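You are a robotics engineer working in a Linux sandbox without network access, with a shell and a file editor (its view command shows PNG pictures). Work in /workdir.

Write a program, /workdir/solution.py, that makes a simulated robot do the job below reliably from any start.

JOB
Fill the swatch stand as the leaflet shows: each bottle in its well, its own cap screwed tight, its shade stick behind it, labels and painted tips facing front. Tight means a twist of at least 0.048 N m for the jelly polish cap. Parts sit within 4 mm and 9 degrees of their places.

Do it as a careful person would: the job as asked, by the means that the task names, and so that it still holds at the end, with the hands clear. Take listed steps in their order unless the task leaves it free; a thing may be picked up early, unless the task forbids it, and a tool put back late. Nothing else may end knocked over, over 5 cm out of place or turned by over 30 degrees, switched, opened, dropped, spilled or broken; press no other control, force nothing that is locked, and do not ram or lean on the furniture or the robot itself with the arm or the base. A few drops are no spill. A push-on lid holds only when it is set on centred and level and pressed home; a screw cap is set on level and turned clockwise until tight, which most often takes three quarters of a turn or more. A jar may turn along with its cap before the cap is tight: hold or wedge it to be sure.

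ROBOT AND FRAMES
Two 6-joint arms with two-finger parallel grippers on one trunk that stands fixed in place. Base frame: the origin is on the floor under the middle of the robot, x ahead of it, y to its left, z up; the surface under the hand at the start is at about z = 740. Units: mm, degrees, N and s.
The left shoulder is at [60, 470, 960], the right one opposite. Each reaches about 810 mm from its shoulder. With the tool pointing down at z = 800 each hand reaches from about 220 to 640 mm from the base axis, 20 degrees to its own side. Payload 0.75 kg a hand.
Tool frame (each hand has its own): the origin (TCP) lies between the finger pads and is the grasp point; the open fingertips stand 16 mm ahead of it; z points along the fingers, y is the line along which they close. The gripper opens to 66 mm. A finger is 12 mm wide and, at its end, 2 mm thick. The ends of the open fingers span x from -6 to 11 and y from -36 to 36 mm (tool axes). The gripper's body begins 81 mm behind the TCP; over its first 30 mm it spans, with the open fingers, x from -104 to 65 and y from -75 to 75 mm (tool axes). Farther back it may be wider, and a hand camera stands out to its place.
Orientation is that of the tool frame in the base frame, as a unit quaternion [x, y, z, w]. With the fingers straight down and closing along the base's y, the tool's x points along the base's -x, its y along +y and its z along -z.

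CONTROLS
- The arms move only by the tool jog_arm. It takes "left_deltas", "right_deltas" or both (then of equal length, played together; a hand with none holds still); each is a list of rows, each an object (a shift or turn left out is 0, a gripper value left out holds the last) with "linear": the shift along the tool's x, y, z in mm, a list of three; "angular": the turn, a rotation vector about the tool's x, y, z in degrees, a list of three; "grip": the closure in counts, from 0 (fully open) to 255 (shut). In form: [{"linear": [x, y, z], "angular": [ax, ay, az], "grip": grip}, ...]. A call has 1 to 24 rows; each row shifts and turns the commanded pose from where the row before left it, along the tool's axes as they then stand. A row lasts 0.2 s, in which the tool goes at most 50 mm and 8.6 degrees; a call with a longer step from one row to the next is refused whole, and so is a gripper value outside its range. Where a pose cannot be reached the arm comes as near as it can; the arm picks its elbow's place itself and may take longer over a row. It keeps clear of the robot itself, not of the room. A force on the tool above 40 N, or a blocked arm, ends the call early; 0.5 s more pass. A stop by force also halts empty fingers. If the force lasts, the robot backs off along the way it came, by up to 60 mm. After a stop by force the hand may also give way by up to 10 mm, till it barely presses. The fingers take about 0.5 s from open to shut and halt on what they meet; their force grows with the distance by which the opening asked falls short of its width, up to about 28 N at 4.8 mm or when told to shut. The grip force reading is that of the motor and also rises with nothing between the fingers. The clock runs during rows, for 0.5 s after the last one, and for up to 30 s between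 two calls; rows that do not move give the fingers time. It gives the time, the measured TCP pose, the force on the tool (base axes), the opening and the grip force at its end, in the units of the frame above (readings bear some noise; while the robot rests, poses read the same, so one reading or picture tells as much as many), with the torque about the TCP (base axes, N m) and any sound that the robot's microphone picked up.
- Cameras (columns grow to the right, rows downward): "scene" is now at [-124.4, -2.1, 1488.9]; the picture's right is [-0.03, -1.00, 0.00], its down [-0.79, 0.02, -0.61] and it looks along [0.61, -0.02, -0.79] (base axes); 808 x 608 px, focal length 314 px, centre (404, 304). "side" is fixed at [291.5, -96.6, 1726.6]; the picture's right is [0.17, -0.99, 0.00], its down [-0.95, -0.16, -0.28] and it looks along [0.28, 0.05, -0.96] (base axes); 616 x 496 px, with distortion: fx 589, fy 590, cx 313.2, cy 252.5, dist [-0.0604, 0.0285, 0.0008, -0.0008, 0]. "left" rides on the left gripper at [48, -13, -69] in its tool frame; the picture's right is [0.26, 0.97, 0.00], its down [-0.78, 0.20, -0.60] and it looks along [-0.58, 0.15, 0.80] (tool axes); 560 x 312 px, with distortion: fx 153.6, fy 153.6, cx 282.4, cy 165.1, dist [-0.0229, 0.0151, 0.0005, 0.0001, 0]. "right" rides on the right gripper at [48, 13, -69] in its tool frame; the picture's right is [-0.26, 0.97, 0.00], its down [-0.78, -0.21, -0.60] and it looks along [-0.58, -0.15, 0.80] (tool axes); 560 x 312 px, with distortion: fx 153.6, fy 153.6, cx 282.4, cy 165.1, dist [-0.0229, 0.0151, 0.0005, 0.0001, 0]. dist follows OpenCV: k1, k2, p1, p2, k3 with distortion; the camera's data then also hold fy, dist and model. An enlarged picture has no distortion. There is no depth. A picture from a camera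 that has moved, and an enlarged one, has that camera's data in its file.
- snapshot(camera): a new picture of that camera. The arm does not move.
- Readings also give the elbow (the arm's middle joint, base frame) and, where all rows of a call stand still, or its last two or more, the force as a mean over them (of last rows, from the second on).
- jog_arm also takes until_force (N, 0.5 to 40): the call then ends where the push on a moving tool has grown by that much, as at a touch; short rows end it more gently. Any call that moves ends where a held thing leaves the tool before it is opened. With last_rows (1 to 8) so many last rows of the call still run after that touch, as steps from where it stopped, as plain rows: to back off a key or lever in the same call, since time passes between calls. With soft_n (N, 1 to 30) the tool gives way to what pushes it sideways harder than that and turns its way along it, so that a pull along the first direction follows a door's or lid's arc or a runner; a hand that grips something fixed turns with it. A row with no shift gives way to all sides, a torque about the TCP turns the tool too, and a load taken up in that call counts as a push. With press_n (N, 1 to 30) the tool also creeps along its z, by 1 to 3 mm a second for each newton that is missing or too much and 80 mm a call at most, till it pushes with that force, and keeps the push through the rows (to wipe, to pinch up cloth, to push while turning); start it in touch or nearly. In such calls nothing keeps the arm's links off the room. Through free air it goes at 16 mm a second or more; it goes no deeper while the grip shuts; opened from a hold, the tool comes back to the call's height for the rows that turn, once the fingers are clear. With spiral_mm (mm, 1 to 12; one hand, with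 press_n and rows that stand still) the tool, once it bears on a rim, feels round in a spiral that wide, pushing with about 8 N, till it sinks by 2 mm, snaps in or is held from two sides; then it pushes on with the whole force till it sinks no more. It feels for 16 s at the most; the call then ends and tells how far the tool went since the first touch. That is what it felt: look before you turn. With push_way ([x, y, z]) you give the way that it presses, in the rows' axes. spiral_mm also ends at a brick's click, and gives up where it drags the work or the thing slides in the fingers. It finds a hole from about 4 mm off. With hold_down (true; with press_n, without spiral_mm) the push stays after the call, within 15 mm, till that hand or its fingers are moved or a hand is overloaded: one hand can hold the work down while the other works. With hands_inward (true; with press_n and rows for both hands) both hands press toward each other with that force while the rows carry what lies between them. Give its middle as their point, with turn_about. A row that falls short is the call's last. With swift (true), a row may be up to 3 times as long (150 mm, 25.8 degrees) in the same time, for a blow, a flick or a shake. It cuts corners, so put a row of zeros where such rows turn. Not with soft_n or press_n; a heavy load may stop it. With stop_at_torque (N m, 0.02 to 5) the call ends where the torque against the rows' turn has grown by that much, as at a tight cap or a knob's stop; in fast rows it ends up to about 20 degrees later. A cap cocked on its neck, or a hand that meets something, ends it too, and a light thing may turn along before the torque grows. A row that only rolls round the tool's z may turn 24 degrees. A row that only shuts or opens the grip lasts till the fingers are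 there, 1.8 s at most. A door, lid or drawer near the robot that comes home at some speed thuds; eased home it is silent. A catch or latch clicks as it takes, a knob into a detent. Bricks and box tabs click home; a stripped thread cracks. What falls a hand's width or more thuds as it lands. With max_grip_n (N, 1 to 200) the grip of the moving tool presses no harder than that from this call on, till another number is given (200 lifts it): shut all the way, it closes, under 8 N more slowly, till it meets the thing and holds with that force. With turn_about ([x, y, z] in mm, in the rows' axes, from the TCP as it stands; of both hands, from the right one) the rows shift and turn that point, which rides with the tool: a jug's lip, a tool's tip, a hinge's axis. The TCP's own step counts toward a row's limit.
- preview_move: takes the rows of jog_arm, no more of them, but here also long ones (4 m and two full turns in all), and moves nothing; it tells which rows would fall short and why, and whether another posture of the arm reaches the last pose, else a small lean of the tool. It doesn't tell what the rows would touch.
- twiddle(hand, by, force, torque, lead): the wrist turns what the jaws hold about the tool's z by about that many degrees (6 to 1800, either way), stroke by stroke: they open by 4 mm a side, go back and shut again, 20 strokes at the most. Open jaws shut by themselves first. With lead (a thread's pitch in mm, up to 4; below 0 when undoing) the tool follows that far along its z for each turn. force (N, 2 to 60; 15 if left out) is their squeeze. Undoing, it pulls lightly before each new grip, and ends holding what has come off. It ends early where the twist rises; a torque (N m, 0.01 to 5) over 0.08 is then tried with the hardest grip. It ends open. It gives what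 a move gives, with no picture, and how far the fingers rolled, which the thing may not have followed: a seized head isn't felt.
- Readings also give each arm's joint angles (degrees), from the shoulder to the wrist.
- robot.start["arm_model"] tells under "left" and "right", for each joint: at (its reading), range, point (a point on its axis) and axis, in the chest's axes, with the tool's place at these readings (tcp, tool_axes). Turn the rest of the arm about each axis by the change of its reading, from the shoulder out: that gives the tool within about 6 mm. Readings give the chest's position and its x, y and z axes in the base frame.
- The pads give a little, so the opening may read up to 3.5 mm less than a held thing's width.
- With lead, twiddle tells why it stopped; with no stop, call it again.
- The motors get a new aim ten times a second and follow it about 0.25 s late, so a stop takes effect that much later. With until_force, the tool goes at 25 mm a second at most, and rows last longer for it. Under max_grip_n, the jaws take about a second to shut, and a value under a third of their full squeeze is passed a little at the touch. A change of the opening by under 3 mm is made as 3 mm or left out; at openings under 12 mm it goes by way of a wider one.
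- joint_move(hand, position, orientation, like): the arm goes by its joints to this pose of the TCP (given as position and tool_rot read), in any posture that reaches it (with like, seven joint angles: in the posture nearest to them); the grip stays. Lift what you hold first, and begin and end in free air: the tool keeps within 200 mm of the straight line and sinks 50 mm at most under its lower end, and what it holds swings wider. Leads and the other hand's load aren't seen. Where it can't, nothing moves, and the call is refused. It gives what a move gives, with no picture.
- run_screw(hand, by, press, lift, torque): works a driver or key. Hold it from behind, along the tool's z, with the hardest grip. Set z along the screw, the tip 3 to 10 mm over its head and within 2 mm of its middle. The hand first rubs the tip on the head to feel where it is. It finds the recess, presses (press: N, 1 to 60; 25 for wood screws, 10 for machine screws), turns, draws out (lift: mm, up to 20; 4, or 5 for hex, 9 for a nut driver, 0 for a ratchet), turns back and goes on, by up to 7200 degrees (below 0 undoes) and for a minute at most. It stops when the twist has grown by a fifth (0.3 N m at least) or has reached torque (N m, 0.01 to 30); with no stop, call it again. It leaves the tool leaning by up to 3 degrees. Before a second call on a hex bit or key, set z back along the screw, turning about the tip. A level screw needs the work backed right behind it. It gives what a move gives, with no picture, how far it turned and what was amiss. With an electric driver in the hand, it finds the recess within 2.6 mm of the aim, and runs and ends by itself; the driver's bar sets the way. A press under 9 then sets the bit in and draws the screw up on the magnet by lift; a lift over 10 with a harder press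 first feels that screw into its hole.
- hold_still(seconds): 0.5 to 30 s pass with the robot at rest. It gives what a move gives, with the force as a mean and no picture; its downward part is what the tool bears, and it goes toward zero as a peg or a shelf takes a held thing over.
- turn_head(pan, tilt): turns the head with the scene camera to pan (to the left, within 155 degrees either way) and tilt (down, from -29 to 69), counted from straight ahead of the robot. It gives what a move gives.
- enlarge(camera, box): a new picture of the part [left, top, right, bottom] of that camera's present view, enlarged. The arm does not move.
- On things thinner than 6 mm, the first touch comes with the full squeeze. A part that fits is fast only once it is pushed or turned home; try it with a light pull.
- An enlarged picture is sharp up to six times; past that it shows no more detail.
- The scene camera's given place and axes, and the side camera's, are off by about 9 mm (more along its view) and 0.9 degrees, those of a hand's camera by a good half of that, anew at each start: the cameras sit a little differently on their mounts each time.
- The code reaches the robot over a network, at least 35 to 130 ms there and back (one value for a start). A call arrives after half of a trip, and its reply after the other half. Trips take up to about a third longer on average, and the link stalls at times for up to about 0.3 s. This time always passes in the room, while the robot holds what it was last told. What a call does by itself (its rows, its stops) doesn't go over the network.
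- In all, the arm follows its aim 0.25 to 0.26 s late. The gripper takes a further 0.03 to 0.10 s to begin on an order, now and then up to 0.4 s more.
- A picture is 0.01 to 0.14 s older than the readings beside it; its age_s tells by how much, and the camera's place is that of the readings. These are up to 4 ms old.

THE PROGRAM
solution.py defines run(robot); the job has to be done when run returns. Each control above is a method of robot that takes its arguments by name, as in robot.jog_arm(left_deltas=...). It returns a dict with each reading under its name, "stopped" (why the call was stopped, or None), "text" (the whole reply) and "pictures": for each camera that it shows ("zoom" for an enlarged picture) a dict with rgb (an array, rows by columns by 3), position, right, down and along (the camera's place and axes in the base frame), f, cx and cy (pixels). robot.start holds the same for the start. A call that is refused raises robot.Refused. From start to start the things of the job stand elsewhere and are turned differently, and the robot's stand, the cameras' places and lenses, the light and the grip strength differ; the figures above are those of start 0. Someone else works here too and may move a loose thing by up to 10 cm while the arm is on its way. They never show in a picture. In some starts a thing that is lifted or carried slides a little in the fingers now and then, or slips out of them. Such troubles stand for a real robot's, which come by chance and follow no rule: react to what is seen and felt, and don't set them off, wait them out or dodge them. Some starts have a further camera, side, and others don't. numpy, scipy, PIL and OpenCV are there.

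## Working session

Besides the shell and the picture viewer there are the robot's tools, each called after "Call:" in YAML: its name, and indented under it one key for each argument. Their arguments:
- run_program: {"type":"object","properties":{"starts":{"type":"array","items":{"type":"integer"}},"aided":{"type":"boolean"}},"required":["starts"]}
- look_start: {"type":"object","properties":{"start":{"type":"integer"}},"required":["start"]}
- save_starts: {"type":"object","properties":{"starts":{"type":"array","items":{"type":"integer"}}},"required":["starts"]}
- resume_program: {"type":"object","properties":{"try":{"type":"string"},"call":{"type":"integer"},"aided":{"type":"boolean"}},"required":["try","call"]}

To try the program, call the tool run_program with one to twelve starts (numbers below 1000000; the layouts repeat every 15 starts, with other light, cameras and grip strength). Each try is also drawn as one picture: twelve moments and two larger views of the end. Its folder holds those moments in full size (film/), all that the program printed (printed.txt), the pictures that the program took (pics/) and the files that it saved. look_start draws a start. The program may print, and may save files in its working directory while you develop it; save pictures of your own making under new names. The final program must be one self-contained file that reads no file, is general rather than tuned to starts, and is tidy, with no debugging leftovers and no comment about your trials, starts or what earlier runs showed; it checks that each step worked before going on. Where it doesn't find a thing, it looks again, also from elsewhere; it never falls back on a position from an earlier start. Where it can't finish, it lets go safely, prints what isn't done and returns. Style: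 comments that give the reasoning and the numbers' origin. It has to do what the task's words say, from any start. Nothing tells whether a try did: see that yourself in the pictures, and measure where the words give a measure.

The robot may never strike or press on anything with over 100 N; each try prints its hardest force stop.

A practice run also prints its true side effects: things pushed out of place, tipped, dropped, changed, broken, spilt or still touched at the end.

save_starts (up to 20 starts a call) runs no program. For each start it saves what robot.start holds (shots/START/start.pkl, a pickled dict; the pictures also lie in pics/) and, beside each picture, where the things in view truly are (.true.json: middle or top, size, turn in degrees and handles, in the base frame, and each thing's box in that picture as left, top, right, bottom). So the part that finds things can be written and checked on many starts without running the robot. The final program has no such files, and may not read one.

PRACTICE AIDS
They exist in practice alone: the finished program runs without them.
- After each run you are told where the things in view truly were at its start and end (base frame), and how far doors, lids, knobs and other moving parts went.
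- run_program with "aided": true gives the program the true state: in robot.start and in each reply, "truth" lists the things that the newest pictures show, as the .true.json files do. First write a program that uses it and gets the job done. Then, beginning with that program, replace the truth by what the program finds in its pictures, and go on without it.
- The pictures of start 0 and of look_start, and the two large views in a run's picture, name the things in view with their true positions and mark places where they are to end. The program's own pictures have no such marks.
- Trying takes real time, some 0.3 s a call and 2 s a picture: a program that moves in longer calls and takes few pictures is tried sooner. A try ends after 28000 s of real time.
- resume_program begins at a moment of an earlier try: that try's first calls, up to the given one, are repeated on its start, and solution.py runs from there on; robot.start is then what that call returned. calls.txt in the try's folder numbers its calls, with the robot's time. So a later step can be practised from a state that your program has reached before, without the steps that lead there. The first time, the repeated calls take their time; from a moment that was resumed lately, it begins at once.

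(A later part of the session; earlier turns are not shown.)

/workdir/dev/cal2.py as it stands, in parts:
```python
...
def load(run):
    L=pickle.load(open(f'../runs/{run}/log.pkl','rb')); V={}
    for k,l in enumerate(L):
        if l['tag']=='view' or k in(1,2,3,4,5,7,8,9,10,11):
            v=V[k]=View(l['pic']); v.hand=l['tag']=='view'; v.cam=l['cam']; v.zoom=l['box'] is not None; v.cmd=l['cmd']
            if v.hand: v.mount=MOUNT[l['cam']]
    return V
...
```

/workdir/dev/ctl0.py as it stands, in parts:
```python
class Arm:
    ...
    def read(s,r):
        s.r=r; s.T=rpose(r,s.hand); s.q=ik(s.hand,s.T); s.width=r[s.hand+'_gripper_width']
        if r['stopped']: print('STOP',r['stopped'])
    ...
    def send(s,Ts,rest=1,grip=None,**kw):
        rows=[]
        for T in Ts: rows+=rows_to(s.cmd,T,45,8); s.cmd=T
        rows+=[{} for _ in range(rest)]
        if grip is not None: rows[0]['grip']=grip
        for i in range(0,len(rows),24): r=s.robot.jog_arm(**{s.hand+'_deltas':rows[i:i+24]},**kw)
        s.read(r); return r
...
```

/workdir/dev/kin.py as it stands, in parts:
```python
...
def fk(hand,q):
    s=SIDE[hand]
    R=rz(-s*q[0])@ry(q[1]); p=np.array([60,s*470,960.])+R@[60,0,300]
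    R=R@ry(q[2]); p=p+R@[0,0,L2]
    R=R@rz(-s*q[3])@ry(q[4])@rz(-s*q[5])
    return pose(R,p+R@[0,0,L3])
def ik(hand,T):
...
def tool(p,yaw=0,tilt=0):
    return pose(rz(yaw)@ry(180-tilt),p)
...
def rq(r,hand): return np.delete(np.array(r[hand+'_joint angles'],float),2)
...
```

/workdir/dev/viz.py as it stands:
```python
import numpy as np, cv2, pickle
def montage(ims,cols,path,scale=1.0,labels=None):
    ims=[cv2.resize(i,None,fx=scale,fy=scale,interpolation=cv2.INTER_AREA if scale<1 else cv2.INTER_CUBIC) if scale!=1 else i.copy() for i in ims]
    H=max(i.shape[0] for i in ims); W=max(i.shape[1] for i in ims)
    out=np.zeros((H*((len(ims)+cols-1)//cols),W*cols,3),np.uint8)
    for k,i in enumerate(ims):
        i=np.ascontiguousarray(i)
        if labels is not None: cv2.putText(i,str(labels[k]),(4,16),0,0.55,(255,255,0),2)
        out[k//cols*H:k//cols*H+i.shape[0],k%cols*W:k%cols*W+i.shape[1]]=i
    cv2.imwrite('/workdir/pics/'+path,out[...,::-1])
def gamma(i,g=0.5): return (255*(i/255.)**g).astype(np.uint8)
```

```bash
cd /workdir/dev; cat > e4.py <<'EOF'
def run(robot):
    log=[]
    a=Arm(robot,'left'); a.read(robot.start); a.cmd=a.T
    P=tool([520,67,900],0,42)
    a.send([P],3); q0=ik('left',P)
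    def rec(tag): log.append((tag,a.r['clock'],ik('left',a.cmd),a.q,rq(a.r,'left'),a.T,np.array(a.r['left_force'])))
    rec('start')
    # one joint at a time, small steps
    for j,amp,st in ((0,.6,.06),(1,2.0,.15),(2,1.5,.15),(4,1.0,.15)):
        for d in np.r_[np.arange(0,amp,st),np.arange(amp,-amp,-st),np.arange(-amp,0.01,st)]:
            a.send([fk('left',q0+np.eye(6)[j]*d)],0); rec(f'j{j}')
    for k in range(4): a.read(robot.hold_still(seconds=1)); rec('hold')
    a.send([fk('left',q0+np.eye(6)[1]*d) for d in (-.5,-1,-1.5,-2,-2.3,-2.5)],0); rec('up')
    for k in range(8): a.read(robot.hold_still(seconds=.5)); rec('hold')
    a.send([fk('left',q0+np.eye(6)[1]*d) for d in (-1.5,-.5,.5,1,1.3,1.5)],0); rec('down')
    for k in range(8): a.read(robot.hold_still(seconds=.5)); rec('hold')
    pickle.dump(log,open('log.pkl','wb'))
EOF
cat kin.py ctl0.py e4.py > ../solution.py
python3 -c "
from viz import *
L=pickle.load(open('../runs/006_start2/log.pkl','rb'))
montage([gamma(l['pic']['rgb'],0.55) for l in L if l['box']],3,'m1.png',labels=range(6))
"
```

```text
(no output)
```

Call:
run_program:
  starts: [2]
  aided: true

```text
start 2: the program ran to its end; ended at 169 s after 188 calls; force stops 0; side effects: none; picture: runs/007_start2/film.png
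truly, at the start (base frame, mm): jelly polish bottle middle [523.0, 187.0, 768.0], turned -90.0 degrees; shade stick middle [616.0, -243.0, 800.0], turned -90.0 degrees; jelly polish bottle middle [473.0, 142.0, 768.0], turned -90.0 degrees; shade stick middle [616.0, 190.0, 800.0], turned -90.0 degrees; jelly polish bottle middle [523.0, 232.0, 768.0], turned -90.0 degrees; shade stick middle [616.0, -329.0, 800.0], turned -90.0 degrees; jelly polish bottle middle [473.0, 232.0, 768.0], turned -90.0 degrees; shade stick middle [616.0, 233.0, 800.0], turned -90.0 degrees; jelly polish bottle middle [523.0, 142.0, 768.0], turned -90.0 degrees; shade stick middle [616.0, 147.0, 800.0], turned -90.0 degrees; jelly polish bottle middle [473.0, 187.0, 768.0], turned -90.0 degrees; shade stick middle [616.0, -286.0, 800.0], turned -90.0 degrees; jelly polish cap middle [473.0, -328.0, 782.0], turned -90.0 degrees; jelly polish cap middle [523.0, -283.0, 782.0], turned -90.0 degrees; jelly polish cap middle [473.0, -238.0, 782.0], turned -90.0 degrees; jelly polish cap middle [523.0, -328.0, 782.0], turned -90.0 degrees
truly, at the end (base frame, mm): jelly polish bottle middle [523.0, 187.0, 768.0], turned -90.0 degrees; shade stick middle [616.0, -243.0, 800.0], turned -90.0 degrees; jelly polish bottle middle [473.0, 142.0, 768.0], turned -90.0 degrees; shade stick middle [616.0, 190.0, 800.0], turned -90.0 degrees; jelly polish bottle middle [523.0, 232.0, 768.0], turned -90.0 degrees; shade stick middle [616.0, -329.0, 800.0], turned -90.0 degrees; jelly polish bottle middle [473.0, 232.0, 768.0], turned -90.0 degrees; shade stick middle [616.0, 233.0, 800.0], turned -90.0 degrees; jelly polish bottle middle [523.0, 142.0, 768.0], turned -90.0 degrees; shade stick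 middle [616.0, 147.0, 800.0], turned -90.0 degrees; jelly polish bottle middle [473.0, 187.0, 768.0], turned -90.0 degrees; shade stick middle [616.0, -286.0, 800.0], turned -90.0 degrees; jelly polish cap middle [473.0, -328.0, 782.0], turned -90.0 degrees; jelly polish cap middle [523.0, -283.0, 782.0], turned -90.0 degrees; jelly polish cap middle [473.0, -238.0, 782.0], turned -90.0 degrees; jelly polish cap middle [523.0, -328.0, 782.0], turned -90.0 degrees
```

```bash
cd /workdir/dev; python3 -c "import matplotlib; print(matplotlib.__version__)"; python3 -c "
import pickle,numpy as np
np.set_printoptions(precision=2,suppress=True,linewidth=250)
L=pickle.load(open('../runs/007_start2/log.pkl','rb'))
q0=L[0][2]
for j in (0,1,2,4):
    R=[l for l in L if l[0]==f'j{j}']
    print(j,' '.join('%.2f:%.2f'%(l[2][j]-q0[j],l[3][j]-q0[j]) for l in R)); print('  others range',np.ptp([l[3] for l in R],axis=0))
for l in L:
    if l[0][0]!='j': print(l[0],l[1],l[3]-l[2],l[5][:3,3],l[6])
"
```

```text
0 0.00:0.16 0.06:0.17 0.12:0.14 0.18:0.14 0.24:0.15 0.30:0.13 0.36:0.22 0.42:0.39 0.48:0.43 0.54:0.44 0.60:0.55 0.54:0.59 0.48:0.59 0.42:0.59 0.36:0.58 0.30:0.41 0.24:0.41 0.18:0.24 0.12:0.23 0.06:0.22 0.00:0.09 -0.06:0.08 -0.12:-0.06 -0.18:-0.06 -0.24:-0.07 -0.30:-0.09 -0.36:-0.17 -0.42:-0.23 -0.48:-0.24 -0.54:-0.37 -0.60:-0.39 -0.54:-0.40 -0.48:-0.41 -0.42:-0.41 -0.36:-0.37 -0.30:-0.43 -0.24:-0.41 -0.18:-0.38 -0.12:-0.26 -0.06:-0.18 0.00:-0.09
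  others range [1.03 0.48 0.46 0.56 0.62 0.95]
1 0.00:0.14 0.15:0.12 0.30:0.05 0.45:0.06 0.60:0.16 0.75:0.27 0.90:0.71 1.05:0.74 1.20:0.76 1.35:0.96 1.50:0.92 1.65:1.13 1.80:1.25 1.95:1.30 2.00:1.38 1.85:1.51 1.70:1.53 1.55:1.47 1.40:1.52 1.25:1.50 1.10:1.47 0.95:1.51 0.80:1.52 0.65:1.53 0.50:1.52 0.35:1.55 0.20:1.49 0.05:1.52 -0.10:1.46 -0.25:1.43 -0.40:1.42 -0.55:1.44 -0.70:1.40 -0.85:1.33 -1.00:1.22 -1.15:0.84 -1.30:0.64 -1.45:0.57 -1.60:0.44 -1.75:0.35 -1.90:0.15 -2.00:0.08 -1.85:-0.00 -1.70:-0.04 -1.55:-0.07 -1.40:-0.04 -1.25:-0.07 -1.10:-0.08 -0.95:-0.04 -0.80:-0.05 -0.65:-0.09 -0.50:-0.16 -0.35:-0.06 -0.20:-0.12 -0.05:-0.09
  others range [0.17 1.71 0.5  0.94 0.78 0.97]
2 -0.00:-0.32 0.15:-0.35 0.30:-0.29 0.45:-0.27 0.60:-0.18 0.75:-0.15 0.90:0.11 1.05:0.28 1.20:0.88 1.35:0.87 1.50:1.06 1.35:0.80 1.20:0.88 1.05:0.94 0.90:0.92 0.75:0.87 0.60:0.91 0.45:0.13 0.30:0.07 0.15:-0.12 -0.00:-0.16 -0.15:-0.18 -0.30:-0.21 -0.45:-0.27 -0.60:-0.44 -0.75:-0.75 -0.90:-0.69 -1.05:-0.84 -1.20:-0.93 -1.35:-1.25 -1.50:-1.33 -1.35:-1.40 -1.20:-1.43 -1.05:-1.43 -0.90:-1.43 -0.75:-1.46 -0.60:-1.01 -0.45:-0.94 -0.30:-0.98 -0.15:-0.51 -0.00:-0.46
  others range [0.08 0.3  2.52 0.82 0.62 1.08]
4 0.00:0.23 0.15:0.19 0.30:0.11 0.45:0.64 0.60:0.57 0.75:0.54 0.90:0.51 1.00:0.48 0.85:0.72 0.70:0.70 0.55:0.78 0.40:0.86 0.25:0.71 0.10:0.74 -0.05:0.35 -0.20:0.21 -0.35:0.18 -0.50:-0.15 -0.65:-0.07 -0.80:-0.47 -0.95:-0.43 -1.00:-0.44 -0.85:-0.45 -0.70:-0.46 -0.55:-0.46 -0.40:-0.48 -0.25:-0.51 -0.10:0.15
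  others range [0.07 0.15 0.35 0.47 1.37 0.63]
start 2.6 [ 0.18 -0.37  0.17  0.41  0.51 -0.43] [517.4  67.3 901.8] [-4.1  3.4  0.8]
hold 142.5 [ 0.03  0.34 -0.25  0.09  0.26 -0.18] [520.   66.7 897.8] [-0.7  0.1  0.1]
hold 144.1 [ 0.03  0.34 -0.25  0.09  0.26 -0.18] [520.   66.7 897.8] [ 0.2  1.2 -1.2]
hold 145.7 [ 0.03  0.34 -0.25  0.09  0.26 -0.18] [520.   66.7 897.8] [-0.4  0.7 -0.1]
hold 147.3 [ 0.03  0.34 -0.24  0.08  0.25 -0.17] [520.   66.7 897.7] [0.2 0.3 1.1]
up 149.2 [-0.    2.17 -0.24  0.28  0.22 -0.3 ] [520.2  66.5 904.4] [ 1.5 -1.  -1.7]
hold 150.3 [-0.    2.21 -0.4   0.35  0.31 -0.4 ] [520.4  66.2 904.8] [ 1.  -1.  -2.4]
hold 151.4 [ 0.03  2.15 -0.4   0.24  0.34 -0.34] [520.4  66.1 905.6] [ 0.4 -0.9 -1. ]
hold 152.5 [ 0.    2.08 -0.38  0.32  0.26 -0.39] [520.5  66.  906.1] [ 1.4 -2.2 -1.4]
hold 153.7 [ 0.03  2.05 -0.4   0.33  0.35 -0.29] [520.3  66.  906.5] [ 1.5 -1.7 -1.4]
hold 154.8 [ 0.01  1.93 -0.22  0.22  0.13 -0.28] [520.4  66.  907. ] [ 2.  -1.2 -1.3]
hold 155.9 [-0.01  1.89 -0.25  0.26  0.17 -0.36] [520.5  66.1 907.5] [ 2.  -2.4 -0.9]
hold 157.0 [ 0.02  1.95 -0.46  0.28  0.43 -0.35] [520.6  66.1 907.9] [ 2.  -2.6 -1.5]
hold 158.1 [ 0.01  1.89 -0.44  0.35  0.35 -0.39] [520.6  65.9 908.4] [ 1.3 -2.  -0.5]
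down 159.9 [ 0.06 -0.46 -0.47  0.28  0.25  0.1 ] [519.4  66.4 891.4] [ 0.8 -1.2  1.9]
hold 161.1 [ 0.1  -0.4  -0.47  0.21  0.33  0.17] [519.2  66.5 890.9] [ 0.7 -1.6  1.2]
hold 162.2 [ 0.   -0.5  -0.22  0.25  0.03  0.08] [519.4  67.  890.5] [ 0.8 -1.2  1.6]
hold 163.3 [ 0.04 -0.42 -0.3   0.18  0.19  0.22] [519.3  67.1 890.1] [ 0.7 -0.6  0.5]
hold 164.4 [ 0.07 -0.4  -0.26  0.14  0.16  0.3 ] [519.1  67.  889.7] [-0.7 -0.6  1.1]
hold 165.5 [ 0.08 -0.36 -0.25  0.08  0.2   0.23] [519.   67.1 889.3] [-1.2  0.1  1.1]
hold 166.7 [ 0.05 -0.33 -0.36  0.27  0.27  0.04] [519.1  67.1 889.3] [-0.5  0.7  0.6]
hold 167.8 [ 0.05 -0.33 -0.29  0.23  0.22  0.1 ] [519.   67.2 889. ] [-0.7  0.8  1.3]
hold 168.8 [ 0.   -0.41 -0.05  0.2  -0.06  0.09] [519.   67.4 888.6] [-0.5  0.3  0.2]Traceback (most recent call last):
  File "<string>", line 1, in <module>
    import matplotlib; print(matplotlib.__version__)
    ^^^^^^^^^^^^^^^^^
ModuleNotFoundError: No module named 'matplotlib'
```

View /workdir/pics/m1.png

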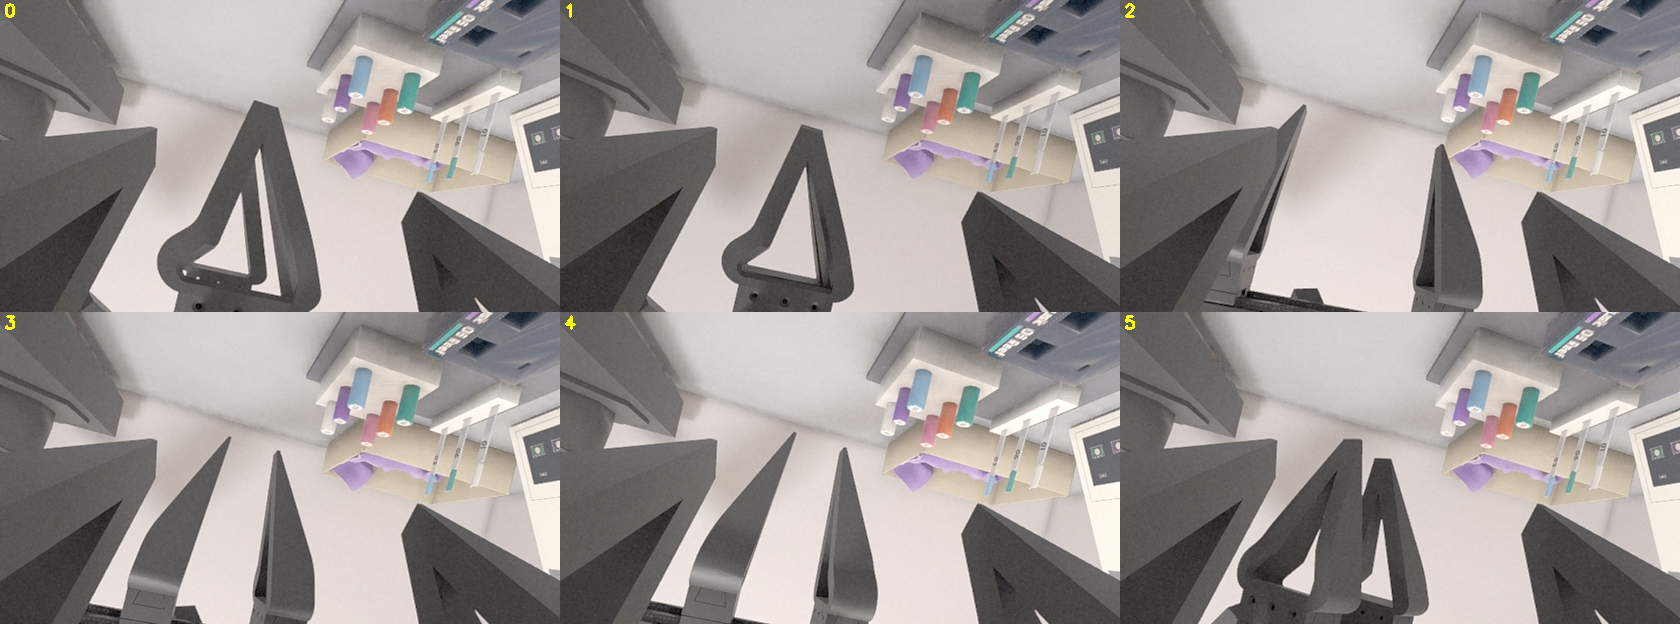

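```bash
cd /workdir; ls; ls dev runs; cat dev/kin.py; cat dev/ctl0.py
```

```text
dev
pics
runs
shots
solution.py
start0
dev:
cal0.py
cal1.pkl
cal1.py
cal1.txt
cal2.pkl
cal2.py
cal2.txt
cal3.pkl
cal3.py
cal4.py
cal5.pkl
cal5.py
ctl0.py
e1.py
e2.py
e3.py
e4.py
kin.py
vis0.py
viz.py

runs:
002_start1
003_start0
004_start0
005_start17
005_start2
006_start2
006_start33
007_start2
import math, pickle, time
import numpy as np
import cv2
from scipy.spatial.transform import Rotation as Rot
SIDE={'left':1.0,'right':-1.0}
def rx(a): c,s=math.cos(math.radians(a)),math.sin(math.radians(a)); return np.array([[1,0,0],[0,c,-s],[0,s,c]])
def ry(a): c,s=math.cos(math.radians(a)),math.sin(math.radians(a)); return np.array([[c,0,s],[0,1,0],[-s,0,c]])
def rz(a): c,s=math.cos(math.radians(a)),math.sin(math.radians(a)); return np.array([[c,-s,0],[s,c,0],[0,0,1]])
def pose(R,p):
    T=np.eye(4); T[:3,:3]=R; T[:3,3]=p; return T
def inv(T): return pose(T[:3,:3].T,-T[:3,:3].T@T[:3,3])
def rotvec(R): return np.degrees(Rot.from_matrix(R).as_rotvec())
def rotmat(v): return Rot.from_rotvec(np.radians(v)).as_matrix()
L1=math.hypot(60,300); A1=math.degrees(math.atan2(60,300)); L2=300.; L3=199.8
def fk(hand,q):
    s=SIDE[hand]
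    R=rz(-s*q[0])@ry(q[1]); p=np.array([60,s*470,960.])+R@[60,0,300]
    R=R@ry(q[2]); p=p+R@[0,0,L2]
    R=R@rz(-s*q[3])@ry(q[4])@rz(-s*q[5])
    return pose(R,p+R@[0,0,L3])
def ik(hand,T):
    s=SIDE[hand]
    w=T[:3,3]-L3*T[:3,2]-[60,s*470,960.]
    d=np.linalg.norm(w)
    if d>L1+L2-0.01: return None
    q0=-s*math.degrees(math.atan2(w[1],w[0]))
    el=math.degrees(math.atan2(math.hypot(w[0],w[1]),w[2]))
    a=math.degrees(math.acos((L1**2+d*d-L2**2)/(2*L1*d)))
    b=180-math.degrees(math.acos((L1**2+L2**2-d*d)/(2*L1*L2)))
    q1=el-a-A1; q2=b+A1
    M=(rz(-s*q0)@ry(q1+q2)).T@T[:3,:3]
    q4=math.degrees(math.acos(np.clip(M[2,2],-1,1)))
    q3=-s*math.degrees(math.atan2(M[1,2],M[0,2])); q5=-s*math.degrees(math.atan2(M[2,1],-M[2,0]))
    return np.array([q0,q1,q2,q3,q4,q5])
def tool(p,yaw=0,tilt=0):
    return pose(rz(yaw)@ry(180-tilt),p)
def rpose(r,hand): return pose(Rot.from_quat(r[hand+'_tool_rot']).as_matrix(),r[hand+'_position'])
def rq(r,hand): return np.delete(np.array(r[hand+'_joint angles'],float),2)
def rows_to(A,B,mm=30,deg=7,n=None):
    w=rotvec(A[:3,:3].T@B[:3,:3]); d=B[:3,3]-A[:3,3]
    n=n or max(1,int(math.ceil(max(np.linalg.norm(d)/mm,np.linalg.norm(w)/deg))))
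    return [dict(linear=((A[:3,:3]@rotmat(w*i/n)).T@d/n).tolist(),angular=(w/n).tolist()) for i in range(n)]
class Arm:
    def __init__(s,robot,hand):
        s.robot=robot; s.hand=hand
        s.c=np.array([0,.3,-.3,.2,.25,0]); s.h=np.array([.2,.7,.55,.5,.3,.5]); s.grip=0
    def read(s,r):
        s.r=r; s.T=rpose(r,s.hand); s.q=ik(s.hand,s.T); s.width=r[s.hand+'_gripper_width']
        if r['stopped']: print('STOP',r['stopped'])
    def reset(s,T):
        r=s.robot.joint_move(hand=s.hand,position=T[:3,3].tolist(),orientation=Rot.from_matrix(T[:3,:3]).as_quat().tolist())
        s.cmd=T; s.read(r)
    def send(s,Ts,rest=1,grip=None,**kw):
        rows=[]
        for T in Ts: rows+=rows_to(s.cmd,T,45,8); s.cmd=T
        rows+=[{} for _ in range(rest)]
        if grip is not None: rows[0]['grip']=grip
        for i in range(0,len(rows),24): r=s.robot.jog_arm(**{s.hand+'_deltas':rows[i:i+24]},**kw)
        s.read(r); return r
    def line(s,T,mm=25,deg=6):
        A=s.T; w=rotvec(A[:3,:3].T@T[:3,:3]); d=T[:3,3]-A[:3,3]
        n=int(math.ceil(1.5*max(np.linalg.norm(d)/mm,np.linalg.norm(w)/deg)))+2
        q=s.q; lag=s.q-ik(s.hand,s.cmd); Ts=[]
        for i in range(1,n+1):
            u=i/n; u=u*u*(3-2*u); qn=ik(s.hand,pose(A[:3,:3]@rotmat(w*u),A[:3,3]+u*d))
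            k=np.clip(abs(qn-q)/.05,0,1); lag=lag+k*(s.c-np.sign(qn-q)*s.h-lag); q=qn
            Ts.append(fk(s.hand,q-lag))
        s.send(Ts,2)
    def err(s,T): return np.r_[s.T[:3,3]-T[:3,3],rotvec(s.T[:3,:3]@T[:3,:3].T)]
    def settle(s,T,n=5,tol=0.3,verbose=False):
        qt=ik(s.hand,T)
        for it in range(n):
            e=s.err(T)
            if verbose: print('   ',it,e,'dq',qt-s.q,'lag',s.q-ik(s.hand,s.cmd))
            if np.linalg.norm(e[:3])<tol and np.linalg.norm(e[3:])<0.4: break
            qc=ik(s.hand,s.cmd); d=qt-s.q; sg=np.sign(d); lag=s.q-qc
            slack=np.maximum(0,(lag-(s.c-sg*s.h*.8))*sg)
            step=np.where(abs(d)>[.015,.015,.025,.1,.08,.15],d+sg*slack,0)
            s.send([fk(s.hand,qc+step*.7),fk(s.hand,qc+step)],1)
        return it
```

```bash
cd /workdir; cat dev/vis0.py dev/viz.py; cat dev/e4.py; cat dev/cal2.py
```

```text
from kin import *
from scipy.ndimage import gaussian_filter1d
def campose(p):
    R=np.array([p['right'],p['down'],p['along']]).T; u,_,v=np.linalg.svd(R); return pose(u@v,p['position'])
def app(T,P): return np.asarray(P)@T[:3,:3].T+T[:3,3]
class View:
    def __init__(s,p):
        s.rgb=p['rgb']; s.f=p['f']; s.c=np.array([p['cx'],p['cy']])-0.5; s.T=campose(p)
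        if 'dist' in p:
            K=np.array([[p['f'],0,s.c[0]],[0,p['fy'],s.c[1]],[0,0,1]]); K2=K.copy(); K2[1,1]=p['f']
            s.rgb=cv2.undistort(s.rgb,K,np.array(p['dist']),None,K2)
        s.img=s.rgb.astype(np.float32); s.H,s.W=s.rgb.shape[:2]
    def px(s,X): return s.c+s.f*X[...,:2]/np.maximum(X[...,2:],1e-3)
    def inside(s,uv,m=3): return (uv[:,0]>m)&(uv[:,1]>m)&(uv[:,0]<s.W-1-m)&(uv[:,1]<s.H-1-m)
    def sample(s,uv,img=None):
        img=s.img if img is None else img
        sh=uv.shape[:-1]; m=uv.reshape(sh[0],-1,2).astype(np.float32)
        return cv2.remap(img,m,None,cv2.INTER_LINEAR,borderMode=cv2.BORDER_REPLICATE).reshape(sh+img.shape[2:])
    def normals(s,X,D):
        uv=s.px(X); t=s.px(X+0.05*D)-uv; t/=np.linalg.norm(t,axis=1,keepdims=True)+1e-12
        return uv,np.c_[-t[:,1],t[:,0]],t
    def edges(s,uv,n,t,R,pol=None):
        k=np.arange(-R-3,R+3.01,0.5)
        g=uv[:,None,None]+k[None,:,None,None]*n[:,None,None]+np.array([-1.5,0,1.5])[None,None,:,None]*t[:,None,None]
        pr=s.sample(g).mean(2)
        d=gaussian_filter1d(pr,1.6,axis=1,order=1)*2
        m=np.linalg.norm(d,axis=2)
        if pol is not None: m=np.where(pol[:,None]*d.sum(2)<0,0,m)
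        pk=(m>=np.roll(m,1,1))&(m>np.roll(m,-1,1))&(abs(k)<=R)
        sc=np.where(pk,np.sqrt(m)*np.exp(-0.5*(k/R)**2),0)
        i=np.clip(sc.argmax(1),1,len(k)-2); a=np.arange(len(uv))
        l,c,r=m[a,i-1],m[a,i],m[a,i+1]
        return k[i]+0.5*np.clip(0.5*(l-r)/np.minimum(l-2*c+r,-1e-6),-1,1),np.where(sc.max(1)>0,c,0)
def seg(a,b,n):
    a,b=np.array(a,float),np.array(b,float); u=(np.arange(n)+.5)/n*0.9+.05
    return np.c_[a+u[:,None]*(b-a),np.tile((b-a)/np.linalg.norm(b-a),(n,1))]
def rect(x0,x1,y0,y1,z,nx,ny):
    return [seg([x0,y0,z],[x1,y0,z],nx),seg([x1,y0,z],[x1,y1,z],ny),seg([x1,y1,z],[x0,y1,z],nx),seg([x0,y1,z],[x0,y0,z],ny)]
def nudge(T,x): return T@pose(rotmat(x[:3]),x[3:6])
def drawpts(im,uv,col,sc=1):
    for u in uv:
        if np.all(abs(u)<5000): cv2.circle(im,tuple(np.round(((u+.5)*sc-.5)*16).astype(int)),12,col,-1,cv2.LINE_AA,4)
_st=pickle.load(open('/workdir/shots/2/start.pkl','rb'))
MOUNT={h:inv(rpose(_st,h))@campose(_st['pictures'][h]) for h in SIDE}
import numpy as np, cv2, pickle
def montage(ims,cols,path,scale=1.0,labels=None):
    ims=[cv2.resize(i,None,fx=scale,fy=scale,interpolation=cv2.INTER_AREA if scale<1 else cv2.INTER_CUBIC) if scale!=1 else i.copy() for i in ims]
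    H=max(i.shape[0] for i in ims); W=max(i.shape[1] for i in ims)
    out=np.zeros((H*((len(ims)+cols-1)//cols),W*cols,3),np.uint8)
    for k,i in enumerate(ims):
        i=np.ascontiguousarray(i)
        if labels is not None: cv2.putText(i,str(labels[k]),(4,16),0,0.55,(255,255,0),2)
        out[k//cols*H:k//cols*H+i.shape[0],k%cols*W:k%cols*W+i.shape[1]]=i
    cv2.imwrite('/workdir/pics/'+path,out[...,::-1])
def gamma(i,g=0.5): return (255*(i/255.)**g).astype(np.uint8)
def run(robot):
    log=[]
    a=Arm(robot,'left'); a.read(robot.start); a.cmd=a.T
    P=tool([520,67,900],0,42)
    a.send([P],3); q0=ik('left',P)
    def rec(tag): log.append((tag,a.r['clock'],ik('left',a.cmd),a.q,rq(a.r,'left'),a.T,np.array(a.r['left_force'])))
    rec('start')
    # one joint at a time, small steps
    for j,amp,st in ((0,.6,.06),(1,2.0,.15),(2,1.5,.15),(4,1.0,.15)):
        for d in np.r_[np.arange(0,amp,st),np.arange(amp,-amp,-st),np.arange(-amp,0.01,st)]:
            a.send([fk('left',q0+np.eye(6)[j]*d)],0); rec(f'j{j}')
    for k in range(4): a.read(robot.hold_still(seconds=1)); rec('hold')
    a.send([fk('left',q0+np.eye(6)[1]*d) for d in (-.5,-1,-1.5,-2,-2.3,-2.5)],0); rec('up')
    for k in range(8): a.read(robot.hold_still(seconds=.5)); rec('hold')
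    a.send([fk('left',q0+np.eye(6)[1]*d) for d in (-1.5,-.5,.5,1,1.3,1.5)],0); rec('down')
    for k in range(8): a.read(robot.hold_still(seconds=.5)); rec('hold')
    pickle.dump(log,open('log.pkl','wb'))
from vis0 import *
from viz import *
from scipy.optimize import least_squares
import sys
np.set_printoptions(precision=2,suppress=True,linewidth=200)
COL=np.array([[235,232,228],[225,100,45],[115,170,220],[220,115,160],[115,60,175],[25,140,120]],float)
P0=dict(pitch=46,bx0=-29,bx1=-25.6,by=18.7,wx=9.5,wy=12.25,sx=44,sdx=1.75,sdy=6.5,ox0=-31.2,ox1=59.5,oy=141.5,h=24,
 mx0=-94,mx1=122.5,my=309,rx0=-78.3,rx1=7.2,ry0=-297.4,ry1=-172.2,rz=5,hx0=71.5,hx1=93.5,hy0=177.5,hy1=297.5,hz=-5)
names=list(P0); D0=np.array([P0[k] for k in names],float)
def model(D):
    p=type('P',(),dict(zip(names,D))); S=[];E=[];K=[]
    def add(l,k,e,js=range(4)):
        e=np.array(e,float); e=e/max(np.linalg.norm(e),1e-9)
        for j,s in enumerate(l):
            if j in js: S.append(s); E.extend([e]*len(s)); K.extend([(k,j)]*len(s))
    for i in range(6):
        y=(2.5-i)*p.pitch
        add(rect(p.bx0,p.bx1,y-p.by,y+p.by,0,2,8),0,np.array([50,60,80])-COL[i])
        add(rect(-p.wx,p.wx,y-p.wy,y+p.wy,0,4,5),1,[1,1,1])
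        add(rect(p.sx-p.sdx,p.sx+p.sdx,y-p.sdy,y+p.sdy,0,1,4),2,[1,1,1])
    add(rect(p.ox0,p.ox1,-p.oy,p.oy,0,14,30),3,[0,0,0],(0,1,2))
    add(rect(p.ox0,p.ox1,-p.oy,p.oy,-p.h,14,30),4,[0,0,0],(0,2,3))
    add(rect(p.mx0,p.mx1,-p.my,p.my,-p.h,25,60),5,[1,1,1],(0,1,2))
    add(rect(p.mx0,p.mx1,-p.my,p.my,-p.h-8,25,60),6,[1,1,1],(3,))
    add(rect(p.rx0,p.rx1,p.ry0,p.ry1,p.rz,14,20),7,[-1,-1,-1],(0,1,2))
    add(rect(p.rx0,p.rx1,p.ry0,p.ry1,-p.h,14,20),8,[-1,-1,-1],(0,2,3))
    for a,b,k in((p.hy0,p.hy1,9),(-p.hy1,-p.hy0,11)):
        add(rect(p.hx0,p.hx1,a,b,p.hz,4,20),k,[-1,-1,-1],(0,1,2))
        add(rect(p.hx0,p.hx1,a,b,-p.h,4,20),k+1,[-1,-1,-1],(0,2,3))
    return np.vstack(S),np.array(E),np.array(K)
def visible(v,T,M):
    S,E,K=M; X=app(inv(T),S[:,:3]); ok=v.inside(v.px(X))&(X[:,2]>20)
    c=T[:3,3]; out=np.cross(S[:,3:],[0,0,1]); facing=((c-S[:,:3])*out).sum(1)>0
    ok&=~(np.isin(K[:,0],(3,5,7,9,11))&facing)&~(np.isin(K[:,0],(4,6,8,10,12))&~facing)
    if v.hand:
        Xt=app(v.mount,X); c=v.mount[:3,3]
        u=(6-c[0])/np.minimum(Xt[:,0]-c[0],-1e-3); Q=c+(Xt-c)*u[:,None]
        ok&=(Q[:,2]>20)|(Xt[:,0]>6)|(abs(Q[:,1])<20)
    return ok
def coarse(v,T,M,sig,rng,pivot):
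    S,E,K=M; i=np.nonzero(visible(v,T,M))[0]
    if len(i)<10: return T
    if len(i)>250: i=rng.choice(i,250,replace=False)
    Ti=inv(T); X=app(Ti,S[i,:3]); uv,n,t=v.normals(X,S[i,3:]@Ti[:3,:3].T); e=E[i].astype(np.float32); free=abs(e).sum(1)==0; n=n.astype(np.float32)
    mu=np.zeros(6); C=np.diag(np.array(sig,float)**2); sc=v.f/153.6 if v.hand else 1
    for b,N in ((3,3000),(2.2,1500),(1.6,800),(1.2,600),(1,500),(0.8,400)):
        b=b*sc**.7; im=cv2.GaussianBlur(v.img,(0,0),b); gx=cv2.Sobel(im,-1,1,0)*b/8; gy=cv2.Sobel(im,-1,0,1)*b/8
        en=np.sqrt((gx**2+gy**2).sum(2,keepdims=True)+9); gx/=en; gy/=en
        if N==3000: x=rng.multivariate_normal(mu,C,N)
        else: x=el[rng.integers(len(el),size=N)]+rng.multivariate_normal(mu,C*0.25,N); x[:len(el)]=el
        R=rotmat(x[:,:3]); Y=(X-pivot-x[:,None,3:])@R+pivot; u=v.px(Y)
        g=v.sample(u,gx)*n[:,:1]+v.sample(u,gy)*n[:,1:]
        s=np.where(free,0.6*(g*g).sum(2),np.maximum((g*e).sum(2),0)**2)
        s*=(u[...,0]>0)&(u[...,0]<v.W)&(u[...,1]>0)&(u[...,1]<v.H)
        s=s.mean(1)*100-0.5*((x/sig)**2).sum(1)
        el=x[np.argsort(-s)[:30]]; C=np.cov(el.T)+np.diag(np.array(sig)**2)*1e-3
    x=el[0]; R=rotmat(x[:3]); return T@pose(R,pivot+x[3:]-R@pivot)
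def match(v,T,M,R):
    S,E,K=M; i=np.nonzero(visible(v,T,M))[0]
    if len(i)<10: return None
    Ti=inv(T); uv,n,t=v.normals(app(Ti,S[i,:3]),S[i,3:]@Ti[:3,:3].T)
    d,m=v.edges(uv,n,t,R,np.sign(E[i].sum(1)))
    return i,uv+d[:,None]*n,n,np.clip(m/12,0,1)*(m>1.5)
def resid(v,T,S,m):
    i,q,n,w=m; return ((v.px(app(inv(T),S[i,:3]))-q)*n).sum(1)
def fit(v,T,M,Rs=(4,3,2,2)):
    for R in Rs:
        m=match(v,T,M,R)
        if m is None: return T,0,None
        r=least_squares(lambda x:np.r_[resid(v,nudge(T,x),M[0],m)*m[3],x[:3]/2,x[3:]/4],np.zeros(6),loss='cauchy',f_scale=R/5); T=nudge(T,r.x)
    e=resid(v,T,M[0],m)
    return T,(m[3]*(abs(e)<0.8)).sum()/max(m[3].sum(),1),m
W=pose(np.eye(3),[533.7,-48,772])
def load(run):
    L=pickle.load(open(f'../runs/{run}/log.pkl','rb')); V={}
    for k,l in enumerate(L):
        if l['tag']=='view' or k in(1,2,3,4,5,7,8,9,10,11):
            v=V[k]=View(l['pic']); v.hand=l['tag']=='view'; v.cam=l['cam']; v.zoom=l['box'] is not None; v.cmd=l['cmd']
            if v.hand: v.mount=MOUNT[l['cam']]
    return V
if __name__=='__main__':
  rng=np.random.default_rng(0); out={}; M=model(D0)
  for run in ('005_start2','005_start17'):
    V=load(run); res=out[run]={}; ims=[]; prev=None
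    for k,v in V.items():
        T0=inv(W)@v.T
        if v.zoom and k not in(1,7): T=prev
        elif v.hand: T=coarse(v,T0,M,[2,2,2,4,4,4],rng,app(inv(v.mount),[0,0,-150.]))
        else: T=coarse(v,T0,M,[.6,.6,.6,5,5,15],rng,np.zeros(3))
        T,s,m=fit(v,T,M)
        if not v.zoom or k in(1,7): prev=T
        E=inv(T0)@T
        print(k,v.cam,'%.2f'%s,0 if m is None else len(m[0]),rotvec(E[:3,:3]),E[:3,3],flush=True)
        res[k]=dict(T=T,T0=T0,s=s)
        if v.hand and not v.zoom:
            im=gamma(v.rgb,.7); drawpts(im,v.px(app(inv(T),M[0][visible(v,T,M),:3])),(0,255,0)); ims.append(im[:200])
    montage(ims[::2],3,f'm_{run}.png')
  pickle.dump(out,open('cal2.pkl','wb'))
```

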